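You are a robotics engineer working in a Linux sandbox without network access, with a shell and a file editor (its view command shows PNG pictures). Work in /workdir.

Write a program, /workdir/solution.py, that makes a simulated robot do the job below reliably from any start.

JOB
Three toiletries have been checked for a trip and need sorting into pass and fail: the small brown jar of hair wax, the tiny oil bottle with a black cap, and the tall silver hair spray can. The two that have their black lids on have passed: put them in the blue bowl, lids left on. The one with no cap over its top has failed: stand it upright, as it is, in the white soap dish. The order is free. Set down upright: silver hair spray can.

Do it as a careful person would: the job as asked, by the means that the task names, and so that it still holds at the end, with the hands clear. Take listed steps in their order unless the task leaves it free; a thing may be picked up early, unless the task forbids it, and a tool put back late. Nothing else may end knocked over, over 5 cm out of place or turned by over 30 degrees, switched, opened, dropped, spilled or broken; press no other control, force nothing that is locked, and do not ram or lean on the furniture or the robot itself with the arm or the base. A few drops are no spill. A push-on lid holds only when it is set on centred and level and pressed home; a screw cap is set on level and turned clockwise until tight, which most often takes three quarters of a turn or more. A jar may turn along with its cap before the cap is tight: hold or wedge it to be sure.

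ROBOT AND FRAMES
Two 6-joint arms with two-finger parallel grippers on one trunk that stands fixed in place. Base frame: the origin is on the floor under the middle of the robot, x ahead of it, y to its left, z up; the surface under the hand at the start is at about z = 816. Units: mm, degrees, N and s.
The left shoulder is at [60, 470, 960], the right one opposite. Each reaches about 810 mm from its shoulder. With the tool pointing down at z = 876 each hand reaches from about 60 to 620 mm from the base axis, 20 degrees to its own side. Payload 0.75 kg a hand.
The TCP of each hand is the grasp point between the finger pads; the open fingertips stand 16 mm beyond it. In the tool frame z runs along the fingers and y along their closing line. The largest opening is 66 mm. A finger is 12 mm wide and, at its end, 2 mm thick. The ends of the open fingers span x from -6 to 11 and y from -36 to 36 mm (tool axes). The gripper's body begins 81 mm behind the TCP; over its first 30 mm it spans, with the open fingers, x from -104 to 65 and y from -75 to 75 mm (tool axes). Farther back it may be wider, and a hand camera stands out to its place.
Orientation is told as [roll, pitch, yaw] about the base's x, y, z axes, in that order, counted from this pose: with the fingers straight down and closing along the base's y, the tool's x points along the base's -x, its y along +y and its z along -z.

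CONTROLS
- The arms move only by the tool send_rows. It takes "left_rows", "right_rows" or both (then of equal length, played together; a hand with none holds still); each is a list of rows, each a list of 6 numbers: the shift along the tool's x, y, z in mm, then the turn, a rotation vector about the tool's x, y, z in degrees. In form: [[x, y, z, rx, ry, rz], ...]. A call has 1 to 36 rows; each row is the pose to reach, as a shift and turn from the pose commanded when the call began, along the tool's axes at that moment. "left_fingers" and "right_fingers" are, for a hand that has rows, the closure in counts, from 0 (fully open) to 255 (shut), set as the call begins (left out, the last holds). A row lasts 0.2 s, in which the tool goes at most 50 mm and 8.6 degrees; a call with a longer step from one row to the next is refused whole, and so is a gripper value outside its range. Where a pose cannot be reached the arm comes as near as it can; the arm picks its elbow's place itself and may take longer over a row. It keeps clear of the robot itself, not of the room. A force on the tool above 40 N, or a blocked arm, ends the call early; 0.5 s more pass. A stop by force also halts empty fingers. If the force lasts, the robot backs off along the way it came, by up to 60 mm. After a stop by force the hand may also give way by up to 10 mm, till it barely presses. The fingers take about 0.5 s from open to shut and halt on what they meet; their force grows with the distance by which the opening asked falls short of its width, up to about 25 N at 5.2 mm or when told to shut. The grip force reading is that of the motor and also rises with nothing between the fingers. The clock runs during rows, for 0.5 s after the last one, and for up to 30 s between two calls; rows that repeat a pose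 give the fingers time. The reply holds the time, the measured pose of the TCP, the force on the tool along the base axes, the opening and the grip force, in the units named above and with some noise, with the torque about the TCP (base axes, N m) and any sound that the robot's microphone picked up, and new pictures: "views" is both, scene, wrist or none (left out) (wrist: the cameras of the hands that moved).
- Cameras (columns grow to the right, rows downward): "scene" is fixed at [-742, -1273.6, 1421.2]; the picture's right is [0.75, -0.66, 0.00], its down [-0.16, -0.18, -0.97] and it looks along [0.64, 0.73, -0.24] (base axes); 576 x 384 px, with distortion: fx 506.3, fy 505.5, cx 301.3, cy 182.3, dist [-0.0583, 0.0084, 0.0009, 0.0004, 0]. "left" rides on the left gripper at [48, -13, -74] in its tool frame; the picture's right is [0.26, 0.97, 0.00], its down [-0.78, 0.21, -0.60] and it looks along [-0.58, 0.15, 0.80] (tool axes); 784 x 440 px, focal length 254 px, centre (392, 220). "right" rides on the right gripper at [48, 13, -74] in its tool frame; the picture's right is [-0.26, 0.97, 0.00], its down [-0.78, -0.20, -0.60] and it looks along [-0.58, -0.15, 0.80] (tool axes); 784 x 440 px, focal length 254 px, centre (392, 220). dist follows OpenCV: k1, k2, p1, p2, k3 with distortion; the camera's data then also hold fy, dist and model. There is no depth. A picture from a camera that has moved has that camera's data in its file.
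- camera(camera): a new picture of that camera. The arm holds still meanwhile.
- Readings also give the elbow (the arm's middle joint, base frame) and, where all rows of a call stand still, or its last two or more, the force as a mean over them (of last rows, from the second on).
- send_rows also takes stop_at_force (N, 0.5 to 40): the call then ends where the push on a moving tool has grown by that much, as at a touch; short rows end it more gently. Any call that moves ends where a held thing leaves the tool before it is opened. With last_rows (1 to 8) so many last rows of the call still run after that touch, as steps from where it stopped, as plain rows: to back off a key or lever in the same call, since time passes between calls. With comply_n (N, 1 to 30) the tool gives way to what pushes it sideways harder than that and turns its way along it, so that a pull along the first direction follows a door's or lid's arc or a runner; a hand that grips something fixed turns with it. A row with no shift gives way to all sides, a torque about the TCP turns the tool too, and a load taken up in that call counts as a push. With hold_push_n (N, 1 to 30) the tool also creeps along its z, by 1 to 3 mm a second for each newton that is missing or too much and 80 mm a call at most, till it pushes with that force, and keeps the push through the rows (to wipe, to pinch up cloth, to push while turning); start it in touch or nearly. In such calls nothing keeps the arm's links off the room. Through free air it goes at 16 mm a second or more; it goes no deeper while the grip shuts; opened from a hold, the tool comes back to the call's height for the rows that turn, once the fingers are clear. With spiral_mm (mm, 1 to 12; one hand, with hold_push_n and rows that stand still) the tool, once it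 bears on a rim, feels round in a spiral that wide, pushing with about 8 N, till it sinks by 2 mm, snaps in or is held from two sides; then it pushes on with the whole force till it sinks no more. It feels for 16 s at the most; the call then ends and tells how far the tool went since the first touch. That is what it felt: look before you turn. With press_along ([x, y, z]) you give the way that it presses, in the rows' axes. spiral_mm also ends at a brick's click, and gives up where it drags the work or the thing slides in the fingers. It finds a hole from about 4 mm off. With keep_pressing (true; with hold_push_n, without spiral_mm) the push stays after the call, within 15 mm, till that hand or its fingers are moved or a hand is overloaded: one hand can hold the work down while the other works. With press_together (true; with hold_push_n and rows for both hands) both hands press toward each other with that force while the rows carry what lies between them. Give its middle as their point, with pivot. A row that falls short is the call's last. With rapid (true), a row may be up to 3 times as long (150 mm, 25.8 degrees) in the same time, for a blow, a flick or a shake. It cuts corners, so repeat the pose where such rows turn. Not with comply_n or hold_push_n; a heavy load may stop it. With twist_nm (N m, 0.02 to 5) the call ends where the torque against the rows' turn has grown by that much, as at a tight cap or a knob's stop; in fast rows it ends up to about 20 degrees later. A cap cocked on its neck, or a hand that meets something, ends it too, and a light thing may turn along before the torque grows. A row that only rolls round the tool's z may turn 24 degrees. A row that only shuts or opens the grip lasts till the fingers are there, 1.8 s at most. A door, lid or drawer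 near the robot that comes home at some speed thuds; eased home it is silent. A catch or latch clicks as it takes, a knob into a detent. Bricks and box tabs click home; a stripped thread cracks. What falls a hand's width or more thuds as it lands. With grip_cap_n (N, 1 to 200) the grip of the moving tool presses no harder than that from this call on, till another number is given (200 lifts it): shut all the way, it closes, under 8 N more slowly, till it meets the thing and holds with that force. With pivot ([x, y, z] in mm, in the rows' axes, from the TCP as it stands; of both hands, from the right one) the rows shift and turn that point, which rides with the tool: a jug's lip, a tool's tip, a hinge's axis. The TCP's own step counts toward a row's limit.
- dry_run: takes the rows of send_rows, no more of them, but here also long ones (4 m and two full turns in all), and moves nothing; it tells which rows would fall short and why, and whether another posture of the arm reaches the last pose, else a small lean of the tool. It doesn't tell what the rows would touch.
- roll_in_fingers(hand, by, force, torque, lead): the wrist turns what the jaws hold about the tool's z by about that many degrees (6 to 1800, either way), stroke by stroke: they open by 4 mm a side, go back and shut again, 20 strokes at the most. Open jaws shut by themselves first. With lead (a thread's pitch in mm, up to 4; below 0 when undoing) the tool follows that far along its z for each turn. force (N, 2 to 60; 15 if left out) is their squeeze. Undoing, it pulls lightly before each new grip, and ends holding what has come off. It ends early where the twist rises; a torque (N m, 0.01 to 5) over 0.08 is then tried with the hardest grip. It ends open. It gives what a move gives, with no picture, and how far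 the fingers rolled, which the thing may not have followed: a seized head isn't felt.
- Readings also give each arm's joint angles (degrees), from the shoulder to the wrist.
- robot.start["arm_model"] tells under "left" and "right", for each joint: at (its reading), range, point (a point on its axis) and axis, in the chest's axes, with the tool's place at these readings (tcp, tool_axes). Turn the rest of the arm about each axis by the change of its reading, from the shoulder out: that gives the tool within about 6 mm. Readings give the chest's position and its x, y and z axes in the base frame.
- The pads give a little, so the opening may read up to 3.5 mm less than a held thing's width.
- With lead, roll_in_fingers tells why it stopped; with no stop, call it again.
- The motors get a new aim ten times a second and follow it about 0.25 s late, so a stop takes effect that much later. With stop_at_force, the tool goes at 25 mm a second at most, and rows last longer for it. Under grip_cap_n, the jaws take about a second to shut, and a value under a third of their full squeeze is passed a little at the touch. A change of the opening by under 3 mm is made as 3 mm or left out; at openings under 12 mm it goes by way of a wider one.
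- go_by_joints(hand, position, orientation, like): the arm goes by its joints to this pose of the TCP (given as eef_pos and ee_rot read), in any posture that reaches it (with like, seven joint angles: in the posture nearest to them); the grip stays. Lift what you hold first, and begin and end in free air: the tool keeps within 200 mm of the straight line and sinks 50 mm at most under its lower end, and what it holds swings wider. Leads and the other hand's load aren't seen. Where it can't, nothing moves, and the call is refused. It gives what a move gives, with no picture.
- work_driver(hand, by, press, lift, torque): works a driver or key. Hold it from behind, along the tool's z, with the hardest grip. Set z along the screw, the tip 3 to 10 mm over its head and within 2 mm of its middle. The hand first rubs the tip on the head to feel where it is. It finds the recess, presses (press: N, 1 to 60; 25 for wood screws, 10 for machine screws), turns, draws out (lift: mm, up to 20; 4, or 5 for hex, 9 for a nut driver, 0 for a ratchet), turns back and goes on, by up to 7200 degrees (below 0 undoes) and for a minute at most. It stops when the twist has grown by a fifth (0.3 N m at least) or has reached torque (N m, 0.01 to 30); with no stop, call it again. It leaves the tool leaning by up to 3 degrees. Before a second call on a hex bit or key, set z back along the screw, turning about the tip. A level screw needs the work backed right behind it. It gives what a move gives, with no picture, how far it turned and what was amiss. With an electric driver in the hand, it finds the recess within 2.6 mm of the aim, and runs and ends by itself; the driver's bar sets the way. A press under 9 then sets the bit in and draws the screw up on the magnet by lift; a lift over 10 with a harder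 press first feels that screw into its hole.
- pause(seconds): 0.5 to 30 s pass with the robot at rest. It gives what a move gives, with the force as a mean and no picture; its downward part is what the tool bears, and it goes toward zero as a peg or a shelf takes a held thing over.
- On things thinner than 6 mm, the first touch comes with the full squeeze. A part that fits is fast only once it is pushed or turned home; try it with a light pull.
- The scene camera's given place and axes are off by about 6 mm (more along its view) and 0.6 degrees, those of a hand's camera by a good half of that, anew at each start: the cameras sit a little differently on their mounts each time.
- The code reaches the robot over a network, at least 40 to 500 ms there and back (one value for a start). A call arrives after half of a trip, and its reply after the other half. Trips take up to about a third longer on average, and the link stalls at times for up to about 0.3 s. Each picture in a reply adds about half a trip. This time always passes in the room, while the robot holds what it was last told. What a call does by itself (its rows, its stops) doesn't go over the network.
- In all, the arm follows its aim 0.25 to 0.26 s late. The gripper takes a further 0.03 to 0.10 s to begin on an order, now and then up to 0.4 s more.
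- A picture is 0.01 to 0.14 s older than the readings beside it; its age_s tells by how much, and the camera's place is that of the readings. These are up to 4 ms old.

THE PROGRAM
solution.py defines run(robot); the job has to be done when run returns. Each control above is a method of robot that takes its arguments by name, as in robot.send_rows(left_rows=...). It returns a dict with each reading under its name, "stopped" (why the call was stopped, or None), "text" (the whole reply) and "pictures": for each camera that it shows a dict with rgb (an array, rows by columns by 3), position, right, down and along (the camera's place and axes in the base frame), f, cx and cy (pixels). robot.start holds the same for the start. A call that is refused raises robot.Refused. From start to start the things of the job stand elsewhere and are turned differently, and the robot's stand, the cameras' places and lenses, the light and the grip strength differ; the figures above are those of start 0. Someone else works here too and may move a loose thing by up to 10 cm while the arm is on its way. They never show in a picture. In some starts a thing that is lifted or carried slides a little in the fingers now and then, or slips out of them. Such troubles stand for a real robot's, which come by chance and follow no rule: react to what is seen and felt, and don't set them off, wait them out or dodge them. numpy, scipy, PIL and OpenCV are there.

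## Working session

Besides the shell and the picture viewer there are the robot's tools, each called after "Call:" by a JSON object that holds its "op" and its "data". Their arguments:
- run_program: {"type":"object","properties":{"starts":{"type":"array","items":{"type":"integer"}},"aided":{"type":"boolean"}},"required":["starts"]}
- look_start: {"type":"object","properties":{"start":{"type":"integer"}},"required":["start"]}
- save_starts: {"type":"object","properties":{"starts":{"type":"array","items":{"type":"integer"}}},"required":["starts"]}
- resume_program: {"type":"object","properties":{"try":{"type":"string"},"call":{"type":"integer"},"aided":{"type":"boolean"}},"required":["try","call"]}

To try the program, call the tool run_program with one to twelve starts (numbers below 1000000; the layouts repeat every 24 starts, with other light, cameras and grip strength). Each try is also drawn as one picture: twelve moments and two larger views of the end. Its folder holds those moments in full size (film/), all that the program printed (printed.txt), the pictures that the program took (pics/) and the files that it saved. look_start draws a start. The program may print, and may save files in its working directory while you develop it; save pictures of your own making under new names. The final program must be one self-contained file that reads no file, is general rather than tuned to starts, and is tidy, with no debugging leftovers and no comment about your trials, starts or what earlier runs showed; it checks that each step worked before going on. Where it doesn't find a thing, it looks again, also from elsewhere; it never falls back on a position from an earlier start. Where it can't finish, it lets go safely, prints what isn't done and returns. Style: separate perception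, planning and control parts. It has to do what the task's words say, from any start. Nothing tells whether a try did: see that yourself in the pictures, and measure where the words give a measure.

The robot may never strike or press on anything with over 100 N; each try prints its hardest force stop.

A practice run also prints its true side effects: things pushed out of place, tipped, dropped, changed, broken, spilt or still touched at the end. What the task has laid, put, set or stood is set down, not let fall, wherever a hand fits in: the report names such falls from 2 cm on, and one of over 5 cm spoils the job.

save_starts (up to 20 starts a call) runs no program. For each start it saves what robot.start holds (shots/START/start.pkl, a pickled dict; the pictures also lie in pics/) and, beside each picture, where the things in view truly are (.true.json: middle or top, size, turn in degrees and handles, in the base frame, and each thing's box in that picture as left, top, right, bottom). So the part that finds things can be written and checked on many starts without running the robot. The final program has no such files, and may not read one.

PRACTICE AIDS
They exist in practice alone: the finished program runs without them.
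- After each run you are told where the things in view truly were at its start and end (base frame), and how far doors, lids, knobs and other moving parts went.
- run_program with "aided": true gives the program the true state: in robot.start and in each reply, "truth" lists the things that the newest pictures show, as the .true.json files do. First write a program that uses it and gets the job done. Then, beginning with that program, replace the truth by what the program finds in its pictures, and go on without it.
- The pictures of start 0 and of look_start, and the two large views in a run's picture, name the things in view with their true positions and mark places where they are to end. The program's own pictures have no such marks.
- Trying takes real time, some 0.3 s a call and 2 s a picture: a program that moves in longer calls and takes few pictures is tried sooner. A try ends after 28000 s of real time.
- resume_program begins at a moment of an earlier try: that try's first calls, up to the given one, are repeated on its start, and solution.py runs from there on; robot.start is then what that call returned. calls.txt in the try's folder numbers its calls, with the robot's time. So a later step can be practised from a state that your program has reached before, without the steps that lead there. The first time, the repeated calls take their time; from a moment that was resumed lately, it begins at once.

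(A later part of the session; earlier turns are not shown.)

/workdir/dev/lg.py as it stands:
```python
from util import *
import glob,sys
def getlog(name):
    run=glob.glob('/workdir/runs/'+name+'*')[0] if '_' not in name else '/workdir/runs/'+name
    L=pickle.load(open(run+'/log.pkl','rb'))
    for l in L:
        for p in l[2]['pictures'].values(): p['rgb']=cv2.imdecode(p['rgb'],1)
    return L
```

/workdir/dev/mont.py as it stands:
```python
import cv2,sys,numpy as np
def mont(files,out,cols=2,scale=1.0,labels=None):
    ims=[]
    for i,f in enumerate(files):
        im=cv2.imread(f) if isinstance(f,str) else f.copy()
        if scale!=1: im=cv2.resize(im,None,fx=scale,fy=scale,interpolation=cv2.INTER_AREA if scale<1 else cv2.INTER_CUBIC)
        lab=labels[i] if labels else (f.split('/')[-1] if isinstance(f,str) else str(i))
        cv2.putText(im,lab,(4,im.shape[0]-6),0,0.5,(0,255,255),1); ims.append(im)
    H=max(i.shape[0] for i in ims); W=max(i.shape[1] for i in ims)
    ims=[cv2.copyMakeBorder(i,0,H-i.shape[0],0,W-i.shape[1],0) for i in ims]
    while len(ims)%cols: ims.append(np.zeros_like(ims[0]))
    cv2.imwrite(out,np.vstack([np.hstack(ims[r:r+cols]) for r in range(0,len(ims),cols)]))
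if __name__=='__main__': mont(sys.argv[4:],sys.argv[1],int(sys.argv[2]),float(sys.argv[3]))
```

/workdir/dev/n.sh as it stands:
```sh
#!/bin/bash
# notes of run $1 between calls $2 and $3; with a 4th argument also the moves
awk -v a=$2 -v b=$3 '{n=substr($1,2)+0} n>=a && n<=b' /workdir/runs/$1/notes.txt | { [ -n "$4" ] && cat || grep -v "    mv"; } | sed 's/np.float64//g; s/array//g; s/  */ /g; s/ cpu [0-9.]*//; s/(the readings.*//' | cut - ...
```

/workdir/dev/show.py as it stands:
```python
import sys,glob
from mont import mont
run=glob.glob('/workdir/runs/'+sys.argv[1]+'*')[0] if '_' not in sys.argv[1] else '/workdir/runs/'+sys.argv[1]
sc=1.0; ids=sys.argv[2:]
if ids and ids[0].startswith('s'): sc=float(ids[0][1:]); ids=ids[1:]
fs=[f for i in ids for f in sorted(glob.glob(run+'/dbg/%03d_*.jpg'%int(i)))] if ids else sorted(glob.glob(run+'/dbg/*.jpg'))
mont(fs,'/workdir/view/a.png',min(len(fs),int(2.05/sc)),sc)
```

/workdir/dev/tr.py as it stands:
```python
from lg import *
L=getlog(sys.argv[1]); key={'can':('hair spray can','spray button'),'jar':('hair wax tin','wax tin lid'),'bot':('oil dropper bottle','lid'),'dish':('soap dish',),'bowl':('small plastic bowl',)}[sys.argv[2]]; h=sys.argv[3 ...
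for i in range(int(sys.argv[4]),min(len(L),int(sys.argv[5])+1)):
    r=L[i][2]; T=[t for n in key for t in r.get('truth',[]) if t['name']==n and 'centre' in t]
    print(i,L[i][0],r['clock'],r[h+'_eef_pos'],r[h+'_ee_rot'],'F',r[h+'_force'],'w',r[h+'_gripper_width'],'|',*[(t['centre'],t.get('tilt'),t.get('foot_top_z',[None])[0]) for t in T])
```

```bash
cd /workdir; dev/n.sh 012_start240 20 260 | awk '/PICK.*(jar|bot)/{s=1} /PICK.*can|FIND can/{s=0} !s' | cut -c1-150 | head -110
```

```text
[22 57s] look [] bot? [247 2 816] t0 0.42 e[ 4 12]; held [ 5.8 -0.1 3.2] tilt 0.5
[22 57s] APPROACH left ('dish', None, False)
[22 57s] berth 0 (([0., 0., 0.]), -36, 0)
[24 63s] look ['dish'] dish [444 185 817] t0 0.71 e[5 4]; bot? [247 2 816] t0 0.42 e[ 4 12]; held [ 5.4 -0.1 3.2] tilt 1.0
[24 63s] SABOTAGE can
[27 69s] RECOVER
[27 69s] FIND can
[29 74s] look ['can'] can? [ 464 -266 847] t91 0.45 e[ 168 -303]
[32 91s] look ['can'] can [236 186 844] t90 0.72 e[23 -9]
[32 91s] PICK left can h-34 L0 z120
[35 116s] look ['can'] can [222 207 837] t90 0.72 e[ 9 11]
[37 120s] look ['can'] can [242 183 838] t90 0.72 e[ 29 -12]
[37 120s] SETBACK the hair spray can is not where it was
[37 120s] RECOVER
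[38 123s] PICK left can h-34 L0 z80
[40 135s] look ['can'] can [220 208 843] t90 0.72 e[ 7 13]
[40 135s] SETBACK the hair spray can is not where it was
[40 135s] RECOVER
[40 135s] PICK left can h-34 L-18 z80
[42 145s] look ['can'] can? [401 162 814] t0 0.41 e[104 23]
[42 145s] SETBACK the hair spray can is not where it was
[42 145s] RECOVER
[145 354s] FIND can
[148 363s] look ['can'] can [379 91 838] t87 0.76 e[-1 10]
[148 363s] PICK left can h145 L-36 z120
[151 386s] look ['can'] can [382 90 834] t88 0.76 e[1 8]
[153 390s] look ['can'] can [382 89 838] t89 0.76 e[1 7]
[155 393s] look ['can'] can [382 88 838] t89 0.77 e[1 6]
[160 402s] look [] held [-6.9 0.8 -6.7] tilt 87.2
[160 402s] PUT left (None, ([296.1, 148.8, 842.3]), False)
[160 402s] berth 12 (([296.1, 148.8, 0. ]), -84, 0)
[161 405s] STOP stopped in row 6 (left hand): the held thing left the tool; the commanded pose is now the measured one
[161 405s] SETBACK the hair spray can slipped out of the fingers
[161 405s] RECOVER
[163 410s] FIND can
[166 422s] look ['can'] can? [202 210 845] t92 0.52 e[-9 15]
[168 434s] look ['can'] can? [202 210 845] t92 0.52 e[-9 15]
[170 445s] look ['can'] can [226 198 848] t92 0.58 e[15 2]
[170 445s] PICK left can h-32 L-18 z60
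[172 457s] look ['can'] can? [394 160 816] t0 0.36 e[96 17]
[172 457s] SETBACK the hair spray can is not where it was
[172 457s] RECOVER
[172 457s] FIND can
[174 461s] look ['can'] can? [213 204 841] t91 0.49 e[2 7]
[176 472s] look ['can'] can [218 202 845] t90 0.59 e[7 6]
[176 472s] PICK left can h-32 L-18 z60
[178 483s] look ['can'] can [221 206 851] t91 0.59 e[10 10]
[180 487s] look ['can'] can [228 192 839] t87 0.59 e[17 -4]
[182 490s] look ['can'] can [220 196 840] t90 0.59 e[9 1]
[188 500s] look [] held [-66.3 -0. -25.1] tilt 90.7
[188 500s] PUT left (None, ([304.8, 148.6, 843.8]), False)
[188 500s] berth 96 (([340., 240., 0.]), -114, 0)
[191 513s] look [] held [-87.9 0.3 -15.5] tilt 5.8
[195 518s] look [] dish? [445 184 814] t0 0.55 e[6 3]; held [-88.1 0.6 -13.8] tilt 1.4
[195 518s] PUT left (None, ([304.8, 148.6, 843.8]), False)
[195 518s] berth inf None
[195 518s] SETBACK there is no way to set the hair spray can down
[195 518s] RECOVER
[195 518s] SET_ASIDE left
[196 521s] look [] dish? [ 510 -366 820] t0 0.45 e[ 71 -547]; held [-88. 0.6 -13.4] tilt 1.8
[196 521s] PUT left (None, ([341.4, 239.4, 941.5]), np.False_)
[196 521s] berth inf None
[196 521s] SETBACK there is no way to set the hair spray can down
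[196 521s] SETBACK there is no way to set the hair spray can down
[196 521s] SET_ASIDE left
[197 524s] look [] dish? [ 510 -366 820] t0 0.45 e[ 71 -547]; held [-87.8 0.6 -13.4] tilt 1.8
[197 524s] PUT left (None, ([341.4, 239.5, 941.4]), np.False_)
[197 524s] berth inf None
[197 524s] SETBACK there is no way to set the hair spray can down
[197 524s] SETBACK there is no way to set the hair spray can down
[197 524s] LET_GO left
[199 529s] RELEASE left
[202 538s] FIND dish
[206 553s] look ['dish'] dish? [ 510 -366 820] t0 0.23 e[ 71 -547]
[208 557s] look ['dish'] dish? [ 510 -366 820] t0 0.11 e[ 71 -547]
[210 561s] look ['dish'] dish? [ 510 -366 820] t0 0.06 e[ 71 -547]
[212 566s] look ['dish'] dish? [ 510 -366 820] t0 0.04 e[ 71 -547]
[214 571s] look ['dish'] dish? [ 510 -366 820] t0 0.02 e[ 71 -547]
[216 576s] look ['dish'] dish? [ 510 -366 820] t0 0.01 e[ 71 -547]
[218 582s] look ['dish'] dish? [ 510 -366 820] t0 0.01 e[ 71 -547]
[220 588s] look ['dish'] dish? [ 510 -366 820] t0 0.01 e[ 71 -547]
[222 594s] look ['dish'] dish? [447 183 817] t0 0.42 e[8 2]
[225 605s] look ['dish'] dish [445 183 810] t0 0.78 e[6 2]
[225 605s] PICK left can h-40 L12 z132
[227 609s] look ['can'] can? [344 239 838] t2 0.28 e[ 41 125]
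[227 609s] SETBACK the hair spray can is not where it was
[227 609s] RECOVER
[227 609s] FIND can
[229 612s] look ['can'] can? [208 -66 832] t90 0.41 e[-93 -78]
[231 624s] look ['can'] can [208 -66 856] t91 0.67 e[ -93 -280]
[231 624s] PICK right can h90 L24 z100
[234 649s] look ['can'] can [209 -44 847] t90 0.67 e[ -92 -259]
[236 653s] look ['can'] can [210 -14 830] t91 0.67 e[ -91 -228]
[236 653s] SETBACK the hair spray can is not where it was
[236 653s] RECOVER
[237 656s] PICK right can h90 L30 z80
[239 664s] look ['can'] can [210 -4 846] t94 0.67 e[ -91 -218]
[241 668s] look ['can'] can [211 20 827] t91 0.67 e[ -90 -194]
[243 672s] look ['can'] can [212 47 820] t90 0.67 e[ -88 -168]
[245 676s] STOP clock: 676.2 left_eef_pos: [288.5, 413.4, 1135.3] left_ee_rot: [-4.1, 3.2, 2.5] left_force: [0.8, -1.0, 0.4] left_moment: [-0.06, 0.02
[245 676s] SETBACK the right arm stopped: a pose was out of reach
[245 676s] RECOVER
[246 680s] INSPECT jar
[248 686s] look ['jar', 'bowl'] jar [ 371 -248 819] t2 0.87 e[4 9]; bowl [ 362 -255 812] t0 0.84 e[ 5 10]
[248 686s] INSPECT bot
[250 690s] look ['bot', 'bowl'] can? [212 47 820] t90 0.51 e[ -88 -168]; bot [ 345 -263 814] t6 0.68 e[ 8 14]; bowl [ 362 -254 812] t0 0.84 e[ 5 11]
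```

View /workdir/runs/012_start240/film.png

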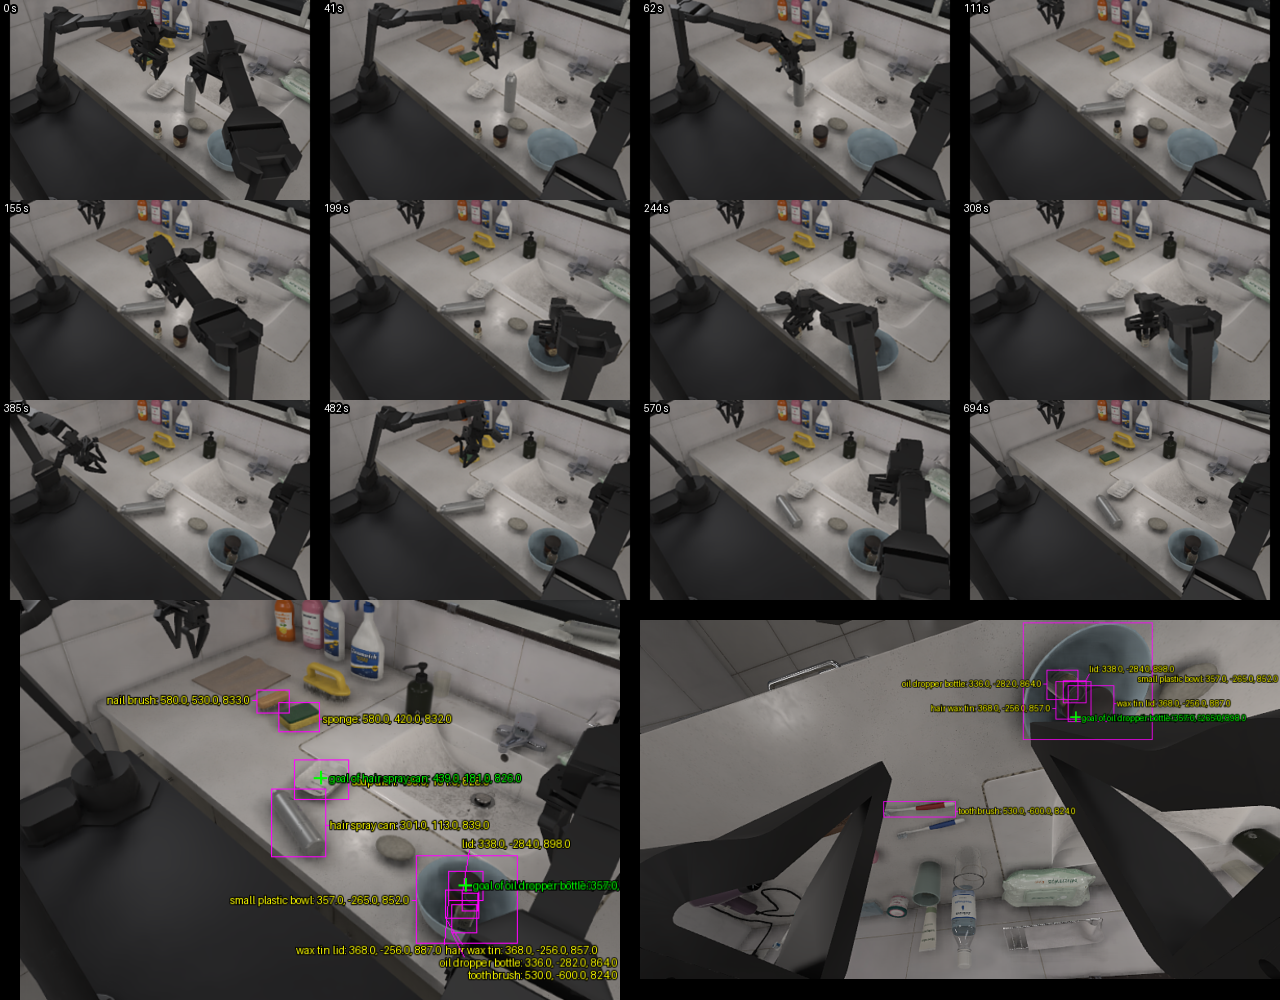

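```bash
cd /workdir; python3 dev/show.py 012_start240 s0.66 32 35 42 148 155 160 182 188 231; python3 dev/tr.py 012_start240 can left 158 162 | cut -c1-220;  python3 dev/tr.py 012_start240 can left 186 200 | cut -c1-220
```

```text
158 grip<pick 399.3 [290.8, 169.8, 837.3] [2.5, 35.0, 155.9] F [-2.7, 8.1, 4.0] w 45.1 | ([297.0, 139.0, 839.0], 90, 808.0) ([212.0, 197.0, 839.0], None, None)
159 move<_move 401.2 [289.4, 172.4, 847.4] [1.9, 34.5, 155.4] F [2.4, -2.1, -2.2] w 45.3 | ([297.0, 142.0, 839.0], 90, 808.0) ([212.0, 200.0, 839.0], None, None)
160 shoot<look 402.2 [289.5, 172.2, 847.7] [1.9, 34.6, 155.4] F [2.4, -2.5, -1.5] w 45.3 | ([297.0, 142.0, 840.0], 90, 808.0) ([212.0, 200.0, 840.0], None, None)
161 move<_move 405.4 [282.7, 170.1, 931.5] [0.5, 35.5, 156.2] F [1.5, 0.8, -0.3] w 0.0 | ([298.0, 143.0, 839.0], 90, 808.0) ([210.0, 197.0, 839.0], None, None)
162 grip<withdraw 407.2 [282.9, 170.1, 931.6] [0.5, 35.6, 156.2] F [1.1, 1.8, 0.5] w 65.9 | ([298.0, 143.0, 839.0], 90, 808.0) ([210.0, 197.0, 839.0], None, None)
186 grip<pick 497.6 [265.8, 163.4, 842.9] [-2.0, 21.3, -26.0] F [2.2, -1.8, 6.9] w 45.1 | ([297.0, 142.0, 839.0], 90, 808.0) ([209.0, 195.0, 839.0], None, None)
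187 move<_move 498.9 [264.4, 164.4, 850.8] [-1.8, 22.3, -26.1] F [-0.2, -0.2, -10.5] w 45.1 | ([296.0, 143.0, 844.0], 87, 807.0) ([208.0, 196.0, 850.0], None, None)
188 shoot<look 499.9 [264.6, 164.2, 851.3] [-1.8, 22.3, -26.1] F [1.5, -0.5, -11.5] w 45.1 | ([296.0, 143.0, 844.0], 87, 807.0) ([208.0, 196.0, 851.0], None, None)
189 move<_move 509.1 [344.6, 230.9, 918.3] [-34.5, -67.1, -80.7] F [5.9, -1.2, -0.9] w 45.1 | ([330.0, 219.0, 940.0], 164, 842.0) ([323.0, 246.0, 841.0], None, None)
190 move<_move 511.7 [351.5, 237.8, 916.8] [-5.9, -75.0, -104.1] F [0.7, -0.2, 3.9] w 45.1 | ([331.0, 230.0, 940.0], 172, 843.0) ([337.0, 242.0, 838.0], None, None)
191 shoot<look 512.6 [351.4, 237.9, 916.6] [-6.1, -75.0, -103.9] F [0.0, -0.4, 4.2] w 45.1 | ([331.0, 230.0, 940.0], 172, 843.0) ([337.0, 243.0, 838.0], None, None)
192 move<_move 514.6 [355.1, 245.1, 908.4] [-11.9, -80.3, -98.2] F [-11.7, 0.1, 4.6] w 45.1 | ([335.0, 240.0, 932.0], 178, 837.0) ([336.0, 243.0, 829.0], None, None)
193 move<_move 515.9 [356.4, 245.1, 901.0] [-12.1, -80.7, -98.1] F [-11.8, 1.6, 7.7] w 45.1 | ([336.0, 240.0, 925.0], 178, 830.0) ([337.0, 243.0, 822.0], None, None)
194 move<_move 517.3 [356.3, 245.3, 898.1] [-9.5, -81.2, -100.2] F [1.7, -0.1, 12.4] w 45.1 | ([335.0, 240.0, 922.0], 178, 827.0) ([337.0, 243.0, 822.0], None, None)
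195 shoot<look 518.2 [356.3, 245.2, 898.1] [-9.6, -81.3, -100.1] F [0.8, -0.4, 12.4] w 45.1 | ([335.0, 239.0, 922.0], 178, 827.0) ([337.0, 243.0, 822.0], None, None)
196 shoot<look 521.2 [356.3, 245.2, 898.0] [-9.7, -81.3, -100.0] F [1.7, 0.6, 10.2] w 45.1 | ([335.0, 239.0, 922.0], 178, 827.0) ([337.0, 243.0, 822.0], None, None)
197 shoot<look 524.4 [356.3, 245.1, 897.9] [-9.9, -81.3, -99.7] F [1.2, 0.3, 10.8] w 45.1 | ([335.0, 239.0, 922.0], 178, 827.0) ([337.0, 243.0, 822.0], None, None)
198 move<_move 527.5 [356.3, 244.8, 897.9] [-10.6, -81.5, -98.9] F [-14.0, 2.8, 23.2] w 45.1 | ([335.0, 238.0, 922.0], 177, 827.0) ([337.0, 243.0, 822.0], None, None)
199 move<_move 528.6 [357.2, 242.6, 896.3] [-7.0, -81.8, -102.9] F [-15.4, 0.7, 29.2] w 45.1 | ([336.0, 234.0, 922.0], 175, 826.0) ([337.0, 242.0, 822.0], None, None)
200 grip<release 530.2 [356.1, 245.4, 879.8] [-7.6, -80.2, -102.4] F [-6.3, -0.3, 6.0] w 65.9 | ([301.0, 113.0, 839.0], 90, 810.0) ([329.0, 212.0, 839.0], None, None)
```

View /workdir/view/a.png

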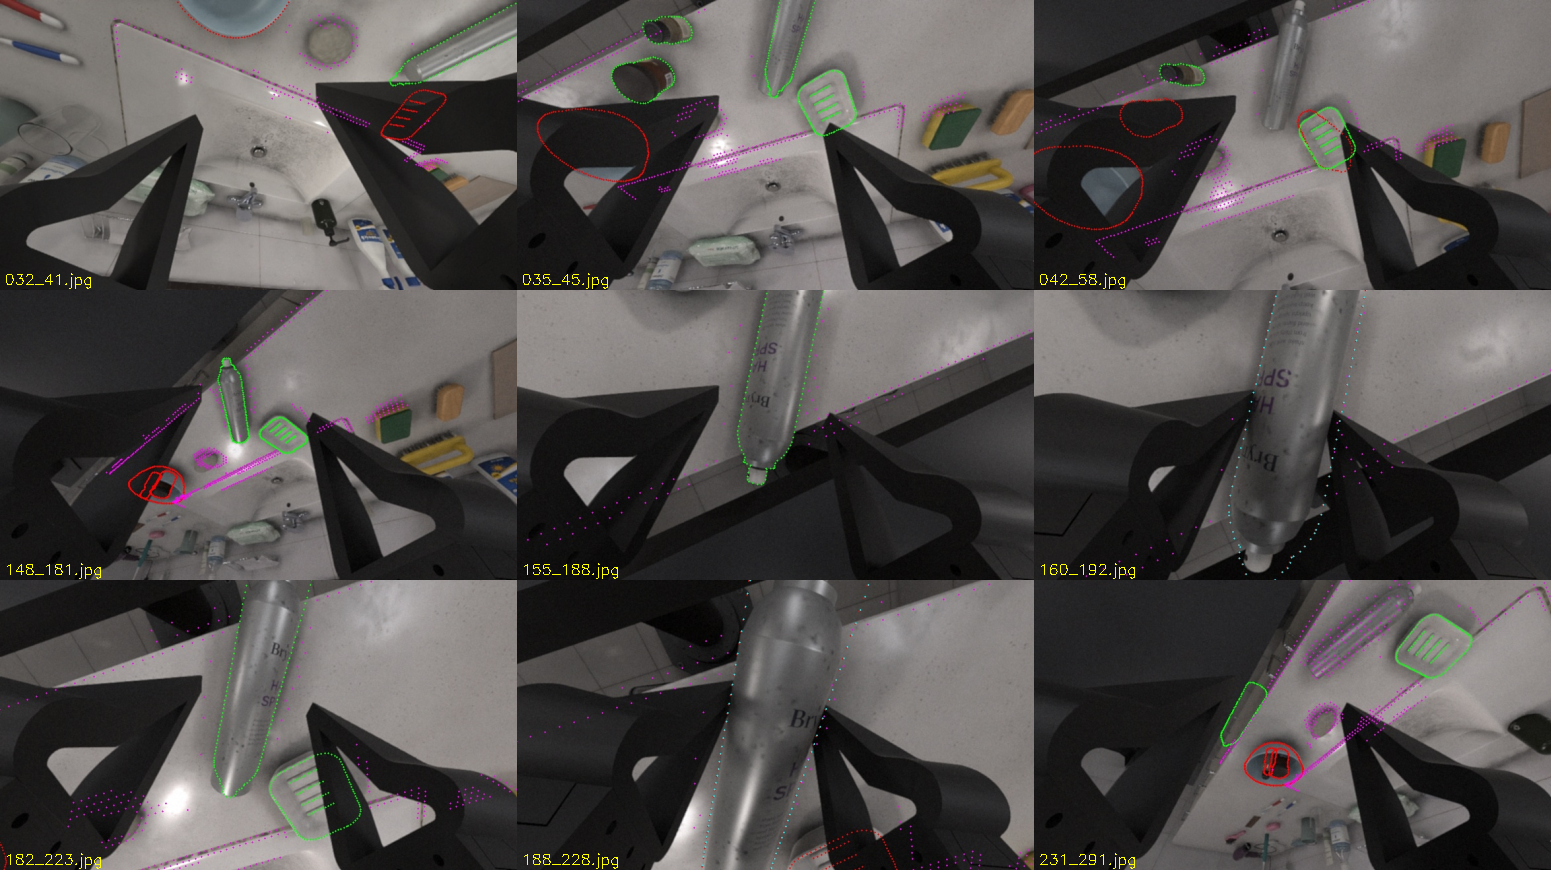

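```bash
cd /workdir; dev/n.sh 012_start485 50 215 | cut -c1-165 | head -75
```

```text
[50 98s] look ['jar'] jar [388 11 813] t0 0.92 e[8 4]
[54 104s] look [] held [ 2.9 -0.1 0.8] tilt 0.7
[54 104s] APPROACH right ('bowl', None, False)
[54 104s] berth 3 (([11. , 8.7, 0. ]), 38, 0)
[56 110s] look ['bowl'] bowl [ 419 -187 816] t0 0.88 e[1 9]; held [ 2.7 -0. 0.9] tilt 0.3
[56 110s] SABOTAGE jar
[59 116s] RECOVER
[60 119s] FIND jar
[62 123s] look ['jar'] jar [321 -83 810] t0 0.88 e[6 7]
[62 123s] PICK right jar h-4 L12 z38
[64 129s] look ['jar'] jar [320 -84 815] t0 0.88 e[4 6]
[66 133s] look ['jar'] jar [321 -87 812] t0 0.88 e[5 3]
[68 136s] look ['jar'] jar [322 -87 812] t0 0.88 e[6 3]
[73 144s] look [] held [ 3.5 0.1 -0.7] tilt 1.1
[73 144s] APPROACH right ('bowl', None, False)
[73 144s] berth 6 (([11.3, 8.3, 0. ]), 36, 0)
[75 150s] look ['bowl'] bowl? [ 430 -197 809] t0 0.71 e[14 78]; held [ 3.6 0.2 -0.7] tilt 0.2
[75 150s] PUT right ('bowl', None, False)
[75 150s] berth 6 (([11.3, 8.3, 0. ]), 36, 0)
[77 154s] look ['bowl'] bowl? [ 430 -197 809] t0 0.71 e[14 78]; held [ 3.5 0.2 -0.6] tilt 0.4
[86 165s] look [] held [ 3.8 0.3 -0.8] tilt 0.5
[90 169s] look [] held [ 6.6 0.2 -1.7] tilt 11.8
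[90 169s] APPROACH right ('bowl', None, False)
[90 169s] berth 26 (([11.3, 8.3, 0. ]), 36, 0)
[92 174s] look ['bowl'] bowl? [ 430 -197 809] t0 0.71 e[19 70]; held [ 7. 0.2 -1.7] tilt 0.6
[92 174s] PUT right ('bowl', None, False)
[92 174s] berth 31 (([11.3, 8.3, 0. ]), 36, 0)
[94 180s] look ['bowl'] bowl? [ 430 -197 809] t0 0.71 e[19 70]; held [ 6.9 0.2 -1.7] tilt 0.6
[103 190s] look [] held [ 6.9 0.1 -1.7] tilt 0.5
[110 197s] look [] held [ 6. -0.6 -0.3] tilt 2.3
[110 197s] RELEASE right
[112 203s] INSPECT jar
[114 207s] look ['jar', 'bowl'] jar [ 431 -205 820] t5 0.94 e[-3 -4]; bowl [ 431 -216 822] t0 0.71 e[14 19]
[114 207s] PICK right bot h63 L18 z37
[117 224s] look ['bot'] bot [344 96 809] t0 0.93 e[5 9]
[119 228s] look ['bot'] bot [343 94 812] t0 0.93 e[3 7]
[121 230s] look ['bot'] bot [343 92 815] t0 0.93 e[3 5]
[125 237s] look [] held [ 7.8 -0.1 2.2] tilt 0.5
[125 237s] APPROACH right ('bowl', None, False)
[125 237s] berth 66 (([ 2.9, -37.9, 0. ]), 90, 0)
[127 246s] look ['bowl'] bowl? [ 431 -216 822] t0 0.69 e[14 19]; held [ 8. -0.3 2.1] tilt 0.7
[127 246s] PUT right ('bowl', None, False)
[127 246s] berth 66 (([ 2.9, -37.9, 0. ]), 90, 0)
[129 251s] look ['bowl'] bowl? [ 431 -216 822] t0 0.69 e[-79 24]; held [ 7.6 -0.7 2.4] tilt 0.7
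[137 261s] look [] held [ 7.2 -0.7 2.6] tilt 0.3
[157 281s] look [] held [ 7.3 -0.8 2.7] tilt 0.8
[157 281s] APPROACH right ('bowl', None, False)
[157 281s] berth 64 (([ -7. , -37.4, 0. ]), 76, 0)
[159 288s] look ['bowl'] bowl? [ 431 -216 822] t0 0.66 e[-116 7]; held [ 7.4 -0.8 2.6] tilt 0.4
[159 288s] PUT right ('bowl', None, False)
[159 288s] berth 65 (([ -7. , -37.4, 0. ]), 76, 0)
[161 294s] look ['bowl'] bowl? [ 431 -216 822] t0 0.66 e[-116 7]; held [ 7.2 -0.8 2.5] tilt 0.9
[168 302s] look [] held [ 7.2 -0.8 2.5] tilt 0.3
[188 322s] look [] held [ 7.4 -0.8 2.5] tilt 0.2
[188 322s] RECOVER
[188 322s] SET_ASIDE right
[189 324s] look [] held [ 7.4 -0.8 2.5] tilt 0.3
[189 324s] PUT right (None, ([ 424.2, -253.9, 856.1]), np.False_)
[189 324s] berth 18 (([ 420., -340., 0.]), 65, 0)
[191 330s] look [] held [ 7.1 -0.7 2.9] tilt 0.8
[192 331s] look [] held [ 7.1 -0.7 2.7] tilt 0.8
[202 341s] look [] held [ 7.3 -0.8 2.8] tilt 0.3
[202 341s] RELEASE right
[206 352s] INSPECT jar
[208 356s] look ['jar', 'bowl'] jar [ 556 -168 844] t90 0.80 e[5 5]; bowl? [ 569 -215 814] t0 0.41 e[23 8]
[208 356s] SETBACK the hair wax jar is not where it was left
[208 356s] RECOVER
[208 356s] FIND jar
[210 363s] look ['jar'] jar [ 556 -168 843] t91 0.84 e[5 5]; bowl? [ 569 -215 814] t0 0.21 e[23 8]
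[210 363s] FIND bowl
[212 366s] look ['bowl'] bowl? [ 531 -207 817] t0 0.35 e[-15 16]
[214 370s] look ['bowl'] bowl? [ 529 -206 819] t0 0.42 e[-17 17]
```

View /workdir/runs/012_start485/film.png

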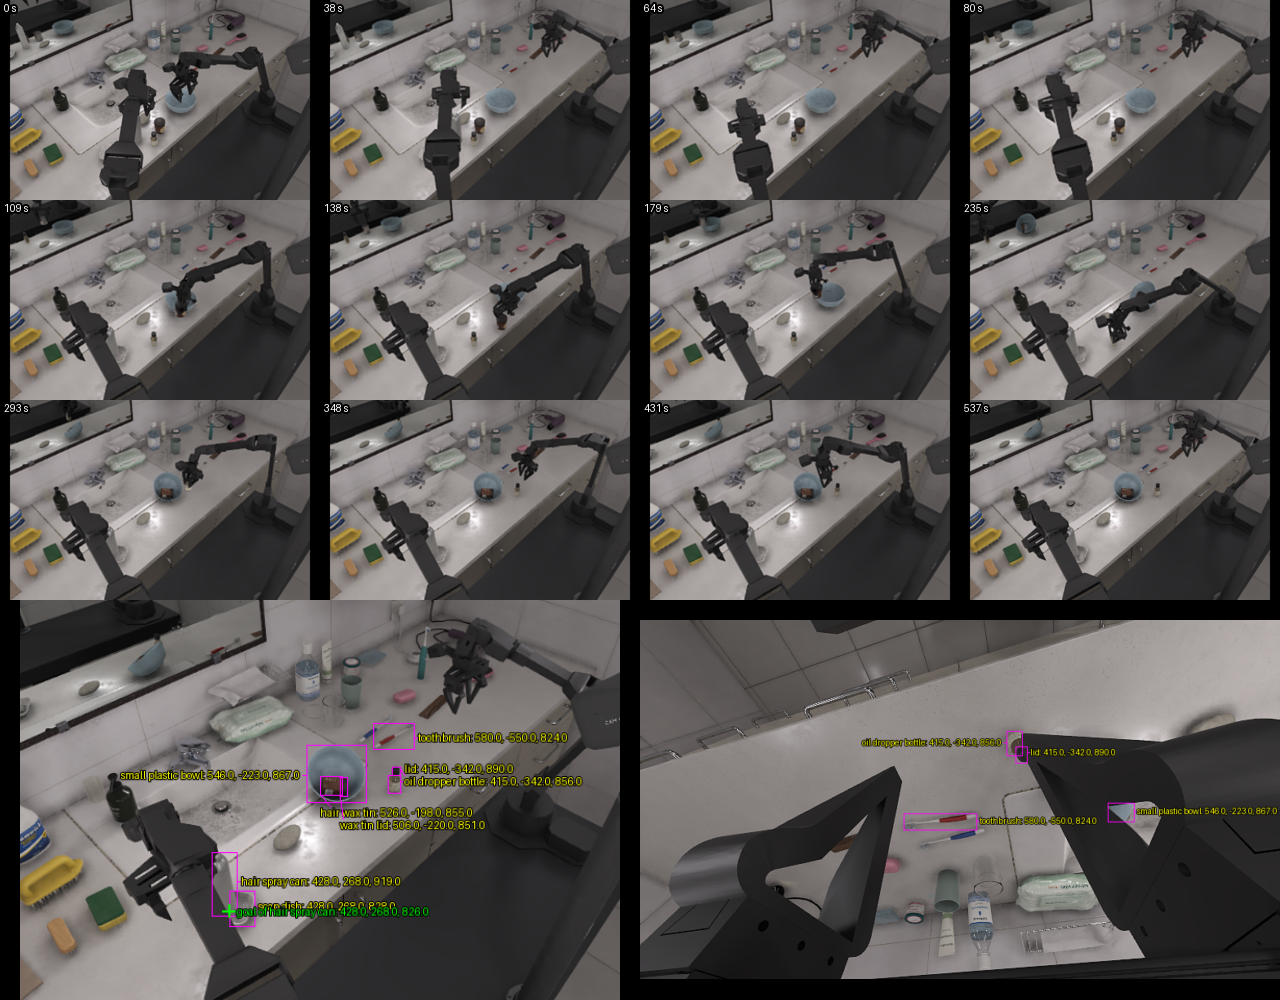

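```bash
cd /workdir; ls; ls dev src runs | head -120; wc -l src/*.py
```

```text
dev
pics
runs
shots
solution.py
src
start0
tools_truth.py
view
dev:
a1.py
a10.py
a11.py
a2.py
a3.py
a4.py
a5.py
a6.py
a7.py
a8.py
a9.py
build.py
calls.py
cam.py
clut.py
cover.py
cover2.py
ed.py
exp1.py
exp2.py
exp3.py
exp_base.py
jumps.py
lg.py
logwrap.py
mock.py
mont.py
n.sh
plan_fall.py
plan_test.py
replay.py
sabot.py
show.py
slides.py
sol.py
src_v1
src_v2
tr.py
util.py
views.pkl

runs:
003_start1
004_start0
004_start11
004_start2
004_start21
004_start6
004_start8
005_start0
006_start0
006_start11
006_start2
007_start1
007_start2
007_start3
007_start4
007_start5
007_start6
007_start7
007_start8
008_start1
008_start3
008_start5
009_start1
009_start2
009_start3
009_start4
009_start5
009_start6
010_start1
010_start3
010_start5
010_start6
011_start10
011_start12
011_start14
011_start19
011_start3
011_start9
012_start1208
012_start1451
012_start240
012_start485
012_start727
012_start964

src:
10_geometry.py
15_linkage.py
20_shapes.py
30_perception.py
35_scene.py
40_planning.py
50_control.py
60_job.py
   99 src/10_geometry.py
   53 src/15_linkage.py
  202 src/20_shapes.py
  336 src/30_perception.py
  250 src/35_scene.py
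  298 src/40_planning.py
  146 src/50_control.py
  284 src/60_job.py
 1668 total
```

```bash
cd /workdir; cat src/10_geometry.py src/20_shapes.py
```

```text
"""Sort three toiletries: the lidded two into the bowl, the open spray can upright into the soap dish.

The parts, in order: geometry, shapes, perception, planning, control, and the job itself.
Lengths are in mm and angles in degrees; a pose is a 4 x 4 matrix in the base frame.
"""
import copy
import itertools
from dataclasses import dataclass

import cv2
import numpy as np
from scipy import ndimage, spatial
from scipy.spatial.transform import Rotation

COUNTER_Z = 816.0
HANDS = ("left", "right")
UP = np.array([0.0, 0.0, 1.0])


# ---------------------------------------------------------------- geometry

def pose_of(position=(0, 0, 0), rotation=None):
    pose = np.eye(4)
    pose[:3, 3] = position
    if rotation is not None:
        pose[:3, :3] = rotation
    return pose


def turn(rotvec):
    return Rotation.from_rotvec(rotvec, degrees=True).as_matrix()


def rotvec_of(rotation):
    return Rotation.from_matrix(rotation).as_rotvec(degrees=True)


def turn_about(point, rotation):
    return pose_of(point - rotation @ point, rotation)


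def shifted(pose, by):
    return pose_of(pose[:3, 3] + by, pose[:3, :3])


def backed(tool, by):
    """The tool's pose drawn back along its fingers."""
    return shifted(tool, -by * tool[:3, 2])


def carry(pose, points):
    return points @ pose[:3, :3].T + pose[:3, 3]


def unit(vectors):
    return vectors / np.maximum(np.linalg.norm(vectors, axis=-1, keepdims=True), 1e-9)


def level(heading):
    return np.array([np.cos(np.radians(heading)), np.sin(np.radians(heading)), 0.0])


def heading_of(vector):
    return np.degrees(np.arctan2(vector[1], vector[0]))


def tilt_of(pose):
    return np.degrees(np.arccos(np.clip(pose[2, 2], -1, 1)))


def righted(rotation):
    """The rotation, tipped the shortest way till its z is upright."""
    return turn(unit(np.cross(rotation[:, 2], UP)) * tilt_of(rotation)) @ rotation


def apart(a, b):
    """The distance between two poses as seen from above."""
    return np.linalg.norm(a[:2, 3] - b[:2, 3])


def lies(pose):
    return tilt_of(pose) > 45


def angle_between(a, b):
    return abs((a - b + 180) % 360 - 180)


def ramp(value, low, high):
    return np.clip((value - low) / (high - low), 0, 1)


FINGERS_DOWN = np.diag([-1.0, 1.0, -1.0])


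def tool_rotation(heading, lean):
    """Fingers down and closing level, then leaning so that they point toward the heading."""
    return turn(heading * UP) @ turn([0, -lean, 0]) @ FINGERS_DOWN


# ---------------------------------------------------------------- shapes

class Shape:
    """A thing of the job. Its own frame has the origin in the middle of its foot, and z along its axis."""

    radius = height = 0.0
    surface = np.zeros((1, 3))

    def middle(self, pose):
        return pose[:3, 3] + self.height / 2 * pose[:3, 2]

    def rested(self, pose, support=None, base=COUNTER_Z * UP):
        """The pose raised or lowered till the thing rests on the support that stands at base, or on the counter."""
        points = carry(pose, self.surface) - base
        floor = support.floor_at(np.linalg.norm(points[:, :2], axis=1)) if support else 0.0
        return shifted(pose, (floor - points[:, 2]).max() * UP)

    def distance(self, points):
        """From these points (own frame) to the upright hull of the thing; below zero inside."""
        beyond = np.c_[self.beside(points[:, :2]), np.abs(points[:, 2] - self.height / 2) - self.height / 2]
        return np.linalg.norm(beyond.clip(min=0), axis=1) + beyond.max(axis=1).clip(max=0)

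    def beside(self, places):
        return np.linalg.norm(places, axis=1) - self.radius

    def wall_distance(self, points):
        """From these points (own frame) to what would stop a hand."""
        return self.distance(points)


class RoundShape(Shape):
    """A body of revolution, given by its (radius, height) corners from the foot up.

    colours: bands of its side as (name, from, to); the last one is also its top's.
    grip: the height at which to take it.
    """

    cue = "edge"
    yaws = (0,)

    def __init__(self, name, corners, colours, grip=None):
        self.name, self.colours, self.grip = name, colours, grip
        self.corners = np.array(corners, float)
        self.radius, self.height = self.corners.max(axis=0)
        heights = np.r_[self.corners[:, 1], np.arange(20, self.height, 20)]
        self.surface = np.array([self.radius_at(z) * level(heading) + z * UP
                                 for z in heights for heading in range(0, 360, 30)])
        self._samples = {}

    @property
    def width(self):
        return 2 * self.radius_at(self.grip)

    def radius_at(self, z):
        return np.interp(z, self.corners[:, 1], self.corners[:, 0], left=-1, right=-1)

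    def outline(self, eye, step):
        """Points on the outline as seen from the eye, with their outward normals (own frame)."""
        far, azimuth = max(np.hypot(eye[0], eye[1]), 1e-3), np.arctan2(eye[1], eye[0])
        ring = np.vstack([[0, 0], self.corners, [0, self.height]])
        run = np.diff(ring, axis=0)
        out = unit(np.c_[run[:, 1], -run[:, 0]])
        lift = out[:, 1] * (eye[2] - ring[:-1, 1]) - out[:, 0] * ring[:-1, 0]
        rows = []
        for i in range(len(run)):
            if abs(lift[i]) < out[i, 0] * far:
                angle = np.arccos(-lift[i] / (out[i, 0] * far))
                a, b = (np.array([r * np.cos(angle) - far, r * np.sin(angle), z - eye[2]]) for r, z in ring[i:i + 2])
                count = round(np.linalg.norm(np.cross(unit(a + b), b - a)) / step + 0.3)
                for part in (np.arange(count) + 0.5) / max(count, 1):
                    rows += [[*(ring[i] + part * run[i]), side * angle, *out[i]] for side in (-1, 1)]
            if i and run[i - 1, 0] * run[i, 1] > run[i - 1, 1] * run[i, 0]:
                count = max(8, round(2 * np.pi * ring[i, 0] / step))
                for angle in (np.arange(count) + 0.5) * 2 * np.pi / count:
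                    a, b = out[i - 1:i + 1, 0] * far * np.cos(angle) + lift[i - 1:i + 1]
                    if a * b < 0:
                        rows.append([*ring[i], angle, *(abs(b) * out[i - 1] + abs(a) * out[i])])
        r, z, angle, out_r, out_z = np.array(rows).reshape(-1, 5).T
        cos, sin = np.cos(angle + azimuth), np.sin(angle + azimuth)
        points, normals = np.c_[r * cos, r * sin, z], unit(np.c_[out_r * cos, out_r * sin, out_z])
        seen = ~self._hidden(points + 0.3 * normals, eye) & ~self._hidden(points + 0.3 * normals, eye, -1)
        return points[seen], normals[seen]

    def _hidden(self, points, eye, way=1):
        sight = points[:, None] + way * np.arange(1, 120, 1.5)[:, None] * unit(eye - points)[:, None]
        return (np.hypot(sight[..., 0], sight[..., 1]) < self.radius_at(sight[..., 2])).any(axis=1)

    def patches(self, eye):
        """Points of known colour on the side that faces the eye, and the names of these colours."""
        azimuth = np.arctan2(eye[1], eye[0])
        points, names = [], []
        for name, low, high in self.colours if np.hypot(eye[0], eye[1]) > self.radius + 0.2 * abs(eye[2]) else []:
            for z in np.linspace(low, high, 3):
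                for angle in azimuth + np.radians([-45, 0, 45]):
                    r = self.radius_at(z) + 0.3
                    points.append([r * np.cos(angle), r * np.sin(angle), z])
                    names.append(name)
        name = self.colours[-1][0]
        for angle in np.radians([0, 90, 180, 270]):
            r = 0.6 * self.corners[-1, 0]
            points.append([r * np.cos(angle), r * np.sin(angle), self.height + 0.3])
            names.append(name)
        points = np.array(points)
        seen = ~self._hidden(points, eye)
        return points[seen], [name for name, keep in zip(names, seen) if keep]

    def groups(self, eyes):
        """Sorts many viewpoints into like ones: yields their indices, one eye for all, and their azimuths."""
        offset = eyes - [0, 0, self.height / 2]
        reach = np.linalg.norm(offset, axis=1)
        slope = np.round(np.degrees(np.arccos(offset[:, 2] / reach)) / 4).astype(int)
        size = np.round(np.log(reach) / 0.25).astype(int)
        keys = 100 * slope + size
        for key in np.unique(keys):
            index = np.flatnonzero(keys == key)
            polar, distance = np.radians(4 * (key // 100)), np.exp(0.25 * (key % 100))
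            if key not in self._samples:
                eye = np.array([distance * np.sin(polar), 0, distance * np.cos(polar) + self.height / 2])
                self._samples[key] = (*self.outline(eye, self.radius / 5), *self.patches(eye))
            yield index, self._samples[key], np.arctan2(eyes[index, 1], eyes[index, 0])


class BowlShape(RoundShape):
    """A round shape that is open at the top."""

    inside = np.array([(0, 7), (41, 7), (56, 18), (71, 42), (82, 70.5)])

    def floor_at(self, radius):
        return np.interp(radius, *self.inside.T)

    def wall_distance(self, points):
        radii = np.arange(0, self.inside[-1, 0] + 0.1, 2.0)
        return np.hypot(np.hypot(points[:, :1], points[:, 1:2]) - radii, points[:, 2:] - self.floor_at(radii)).min(axis=1) - 2

    def holds(self, pose, shape, thing):
        place = carry(np.linalg.inv(pose), shape.middle(thing))
        return np.hypot(*place[:2]) < self.radius - 18 and place[2] < self.height + 15


class DishShape(Shape):
    """A shallow oblong dish, known by the thin bright lines of its rim and ribs."""

    name = "soap dish"
    cue = "ridge"
    yaws = range(0, 180, 9)
    half, corner = np.array([60.7, 43.1]), 24.0
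    radius, height, floor = 68.0, 24.0, 10.0
    ribs, rib_half = (-30.9, -10.3, 10.3, 30.9), 21.0

    def __init__(self):
        rim = self.outline(200 * UP, 15.0)[0]
        self.surface = np.vstack([rim, rim * [1, 1, 0]])

    def beside(self, places):
        return np.linalg.norm((np.abs(places) - self.half + self.corner).clip(min=0), axis=1) - self.corner - 2

    def floor_at(self, radius):
        return np.full_like(radius, self.floor)

    def holds(self, pose, shape, thing):
        foot = carry(np.linalg.inv(pose), thing[:3, 3])
        return tilt_of(thing) < 6 and np.all(np.abs(foot[:2]) < self.half - shape.radius - 10)

    def outline(self, eye, step):
        angle = np.radians(np.arange(0.5, 360, 1.0))
        circle = np.c_[np.cos(angle), np.sin(angle)]
        rim = np.sign(circle) * (self.half - self.corner) + self.corner * circle
        rim = np.vstack([rim, rim[:1]])
        way = np.r_[0, np.cumsum(np.linalg.norm(np.diff(rim, axis=0), axis=1))]
        here, ahead = (np.c_[[np.interp(np.arange(0, way[-1] - 1, step) + k, way, c) for c in rim.T]].T for k in (0, 0.5))
        points = [[*point, self.height] for point in here]
        tangents = [[*tangent, 0] for tangent in ahead - here]
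        for x in self.ribs:
            for y in np.arange(-self.rib_half + step / 2, self.rib_half, step):
                points.append([x, y, self.floor])
                tangents.append([0, 1, 0])
        points = np.array(points)
        return points, unit(np.cross(tangents, eye - points))

    def patches(self, eye):
        points = np.array([[x, y, self.floor] for x in (-40, -20, 0, 20, 40) for y in (-15, 15)], float)
        return points, ["pale"] * len(points)

    def groups(self, eyes):
        eye = eyes.mean(axis=0)
        yield np.arange(len(eyes)), (*self.outline(eye, 10.0), *self.patches(eye)), np.zeros(len(eyes))


JAR = RoundShape("hair wax jar", [(24, 0), (25.7, 2), (25.7, 56), (27.7, 56.1), (27.7, 70), (26.3, 71.6)],
                 [("warm", 15, 45), ("black", 60, 69)], grip=38)
BOTTLE = RoundShape("oil bottle", [(14, 0), (15.6, 2), (15.6, 45), (13.8, 50), (10.8, 54.5), (8.5, 57), (8.5, 64),
                                   (11.6, 64.1), (11.6, 80), (10.2, 81.6)],
                    [("warm", 10, 50), ("black", 68, 79)], grip=37)
CAN = RoundShape("hair spray can", [(22, 0), (23, 1.5), (23, 163), (21.8, 169), (17.9, 177.5), (13, 183),
                                    (13, 188), (1.7, 188.1), (1.7, 191), (7.5, 191.1), (7.5, 201), (6.3, 202.7)],
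                 [("grey", 15, 75), ("grey", 100, 160), ("pale", 192, 199)], grip=132)
BOWL = BowlShape("blue bowl", [(35, 0), (58, 15), (74, 40), (84, 70.5)], [("blue", 30, 66)])
DISH = DishShape()

GOALS = {JAR: BOWL, BOTTLE: BOWL, CAN: DISH}
SHAPES = (JAR, CAN, BOTTLE, BOWL, DISH)
```

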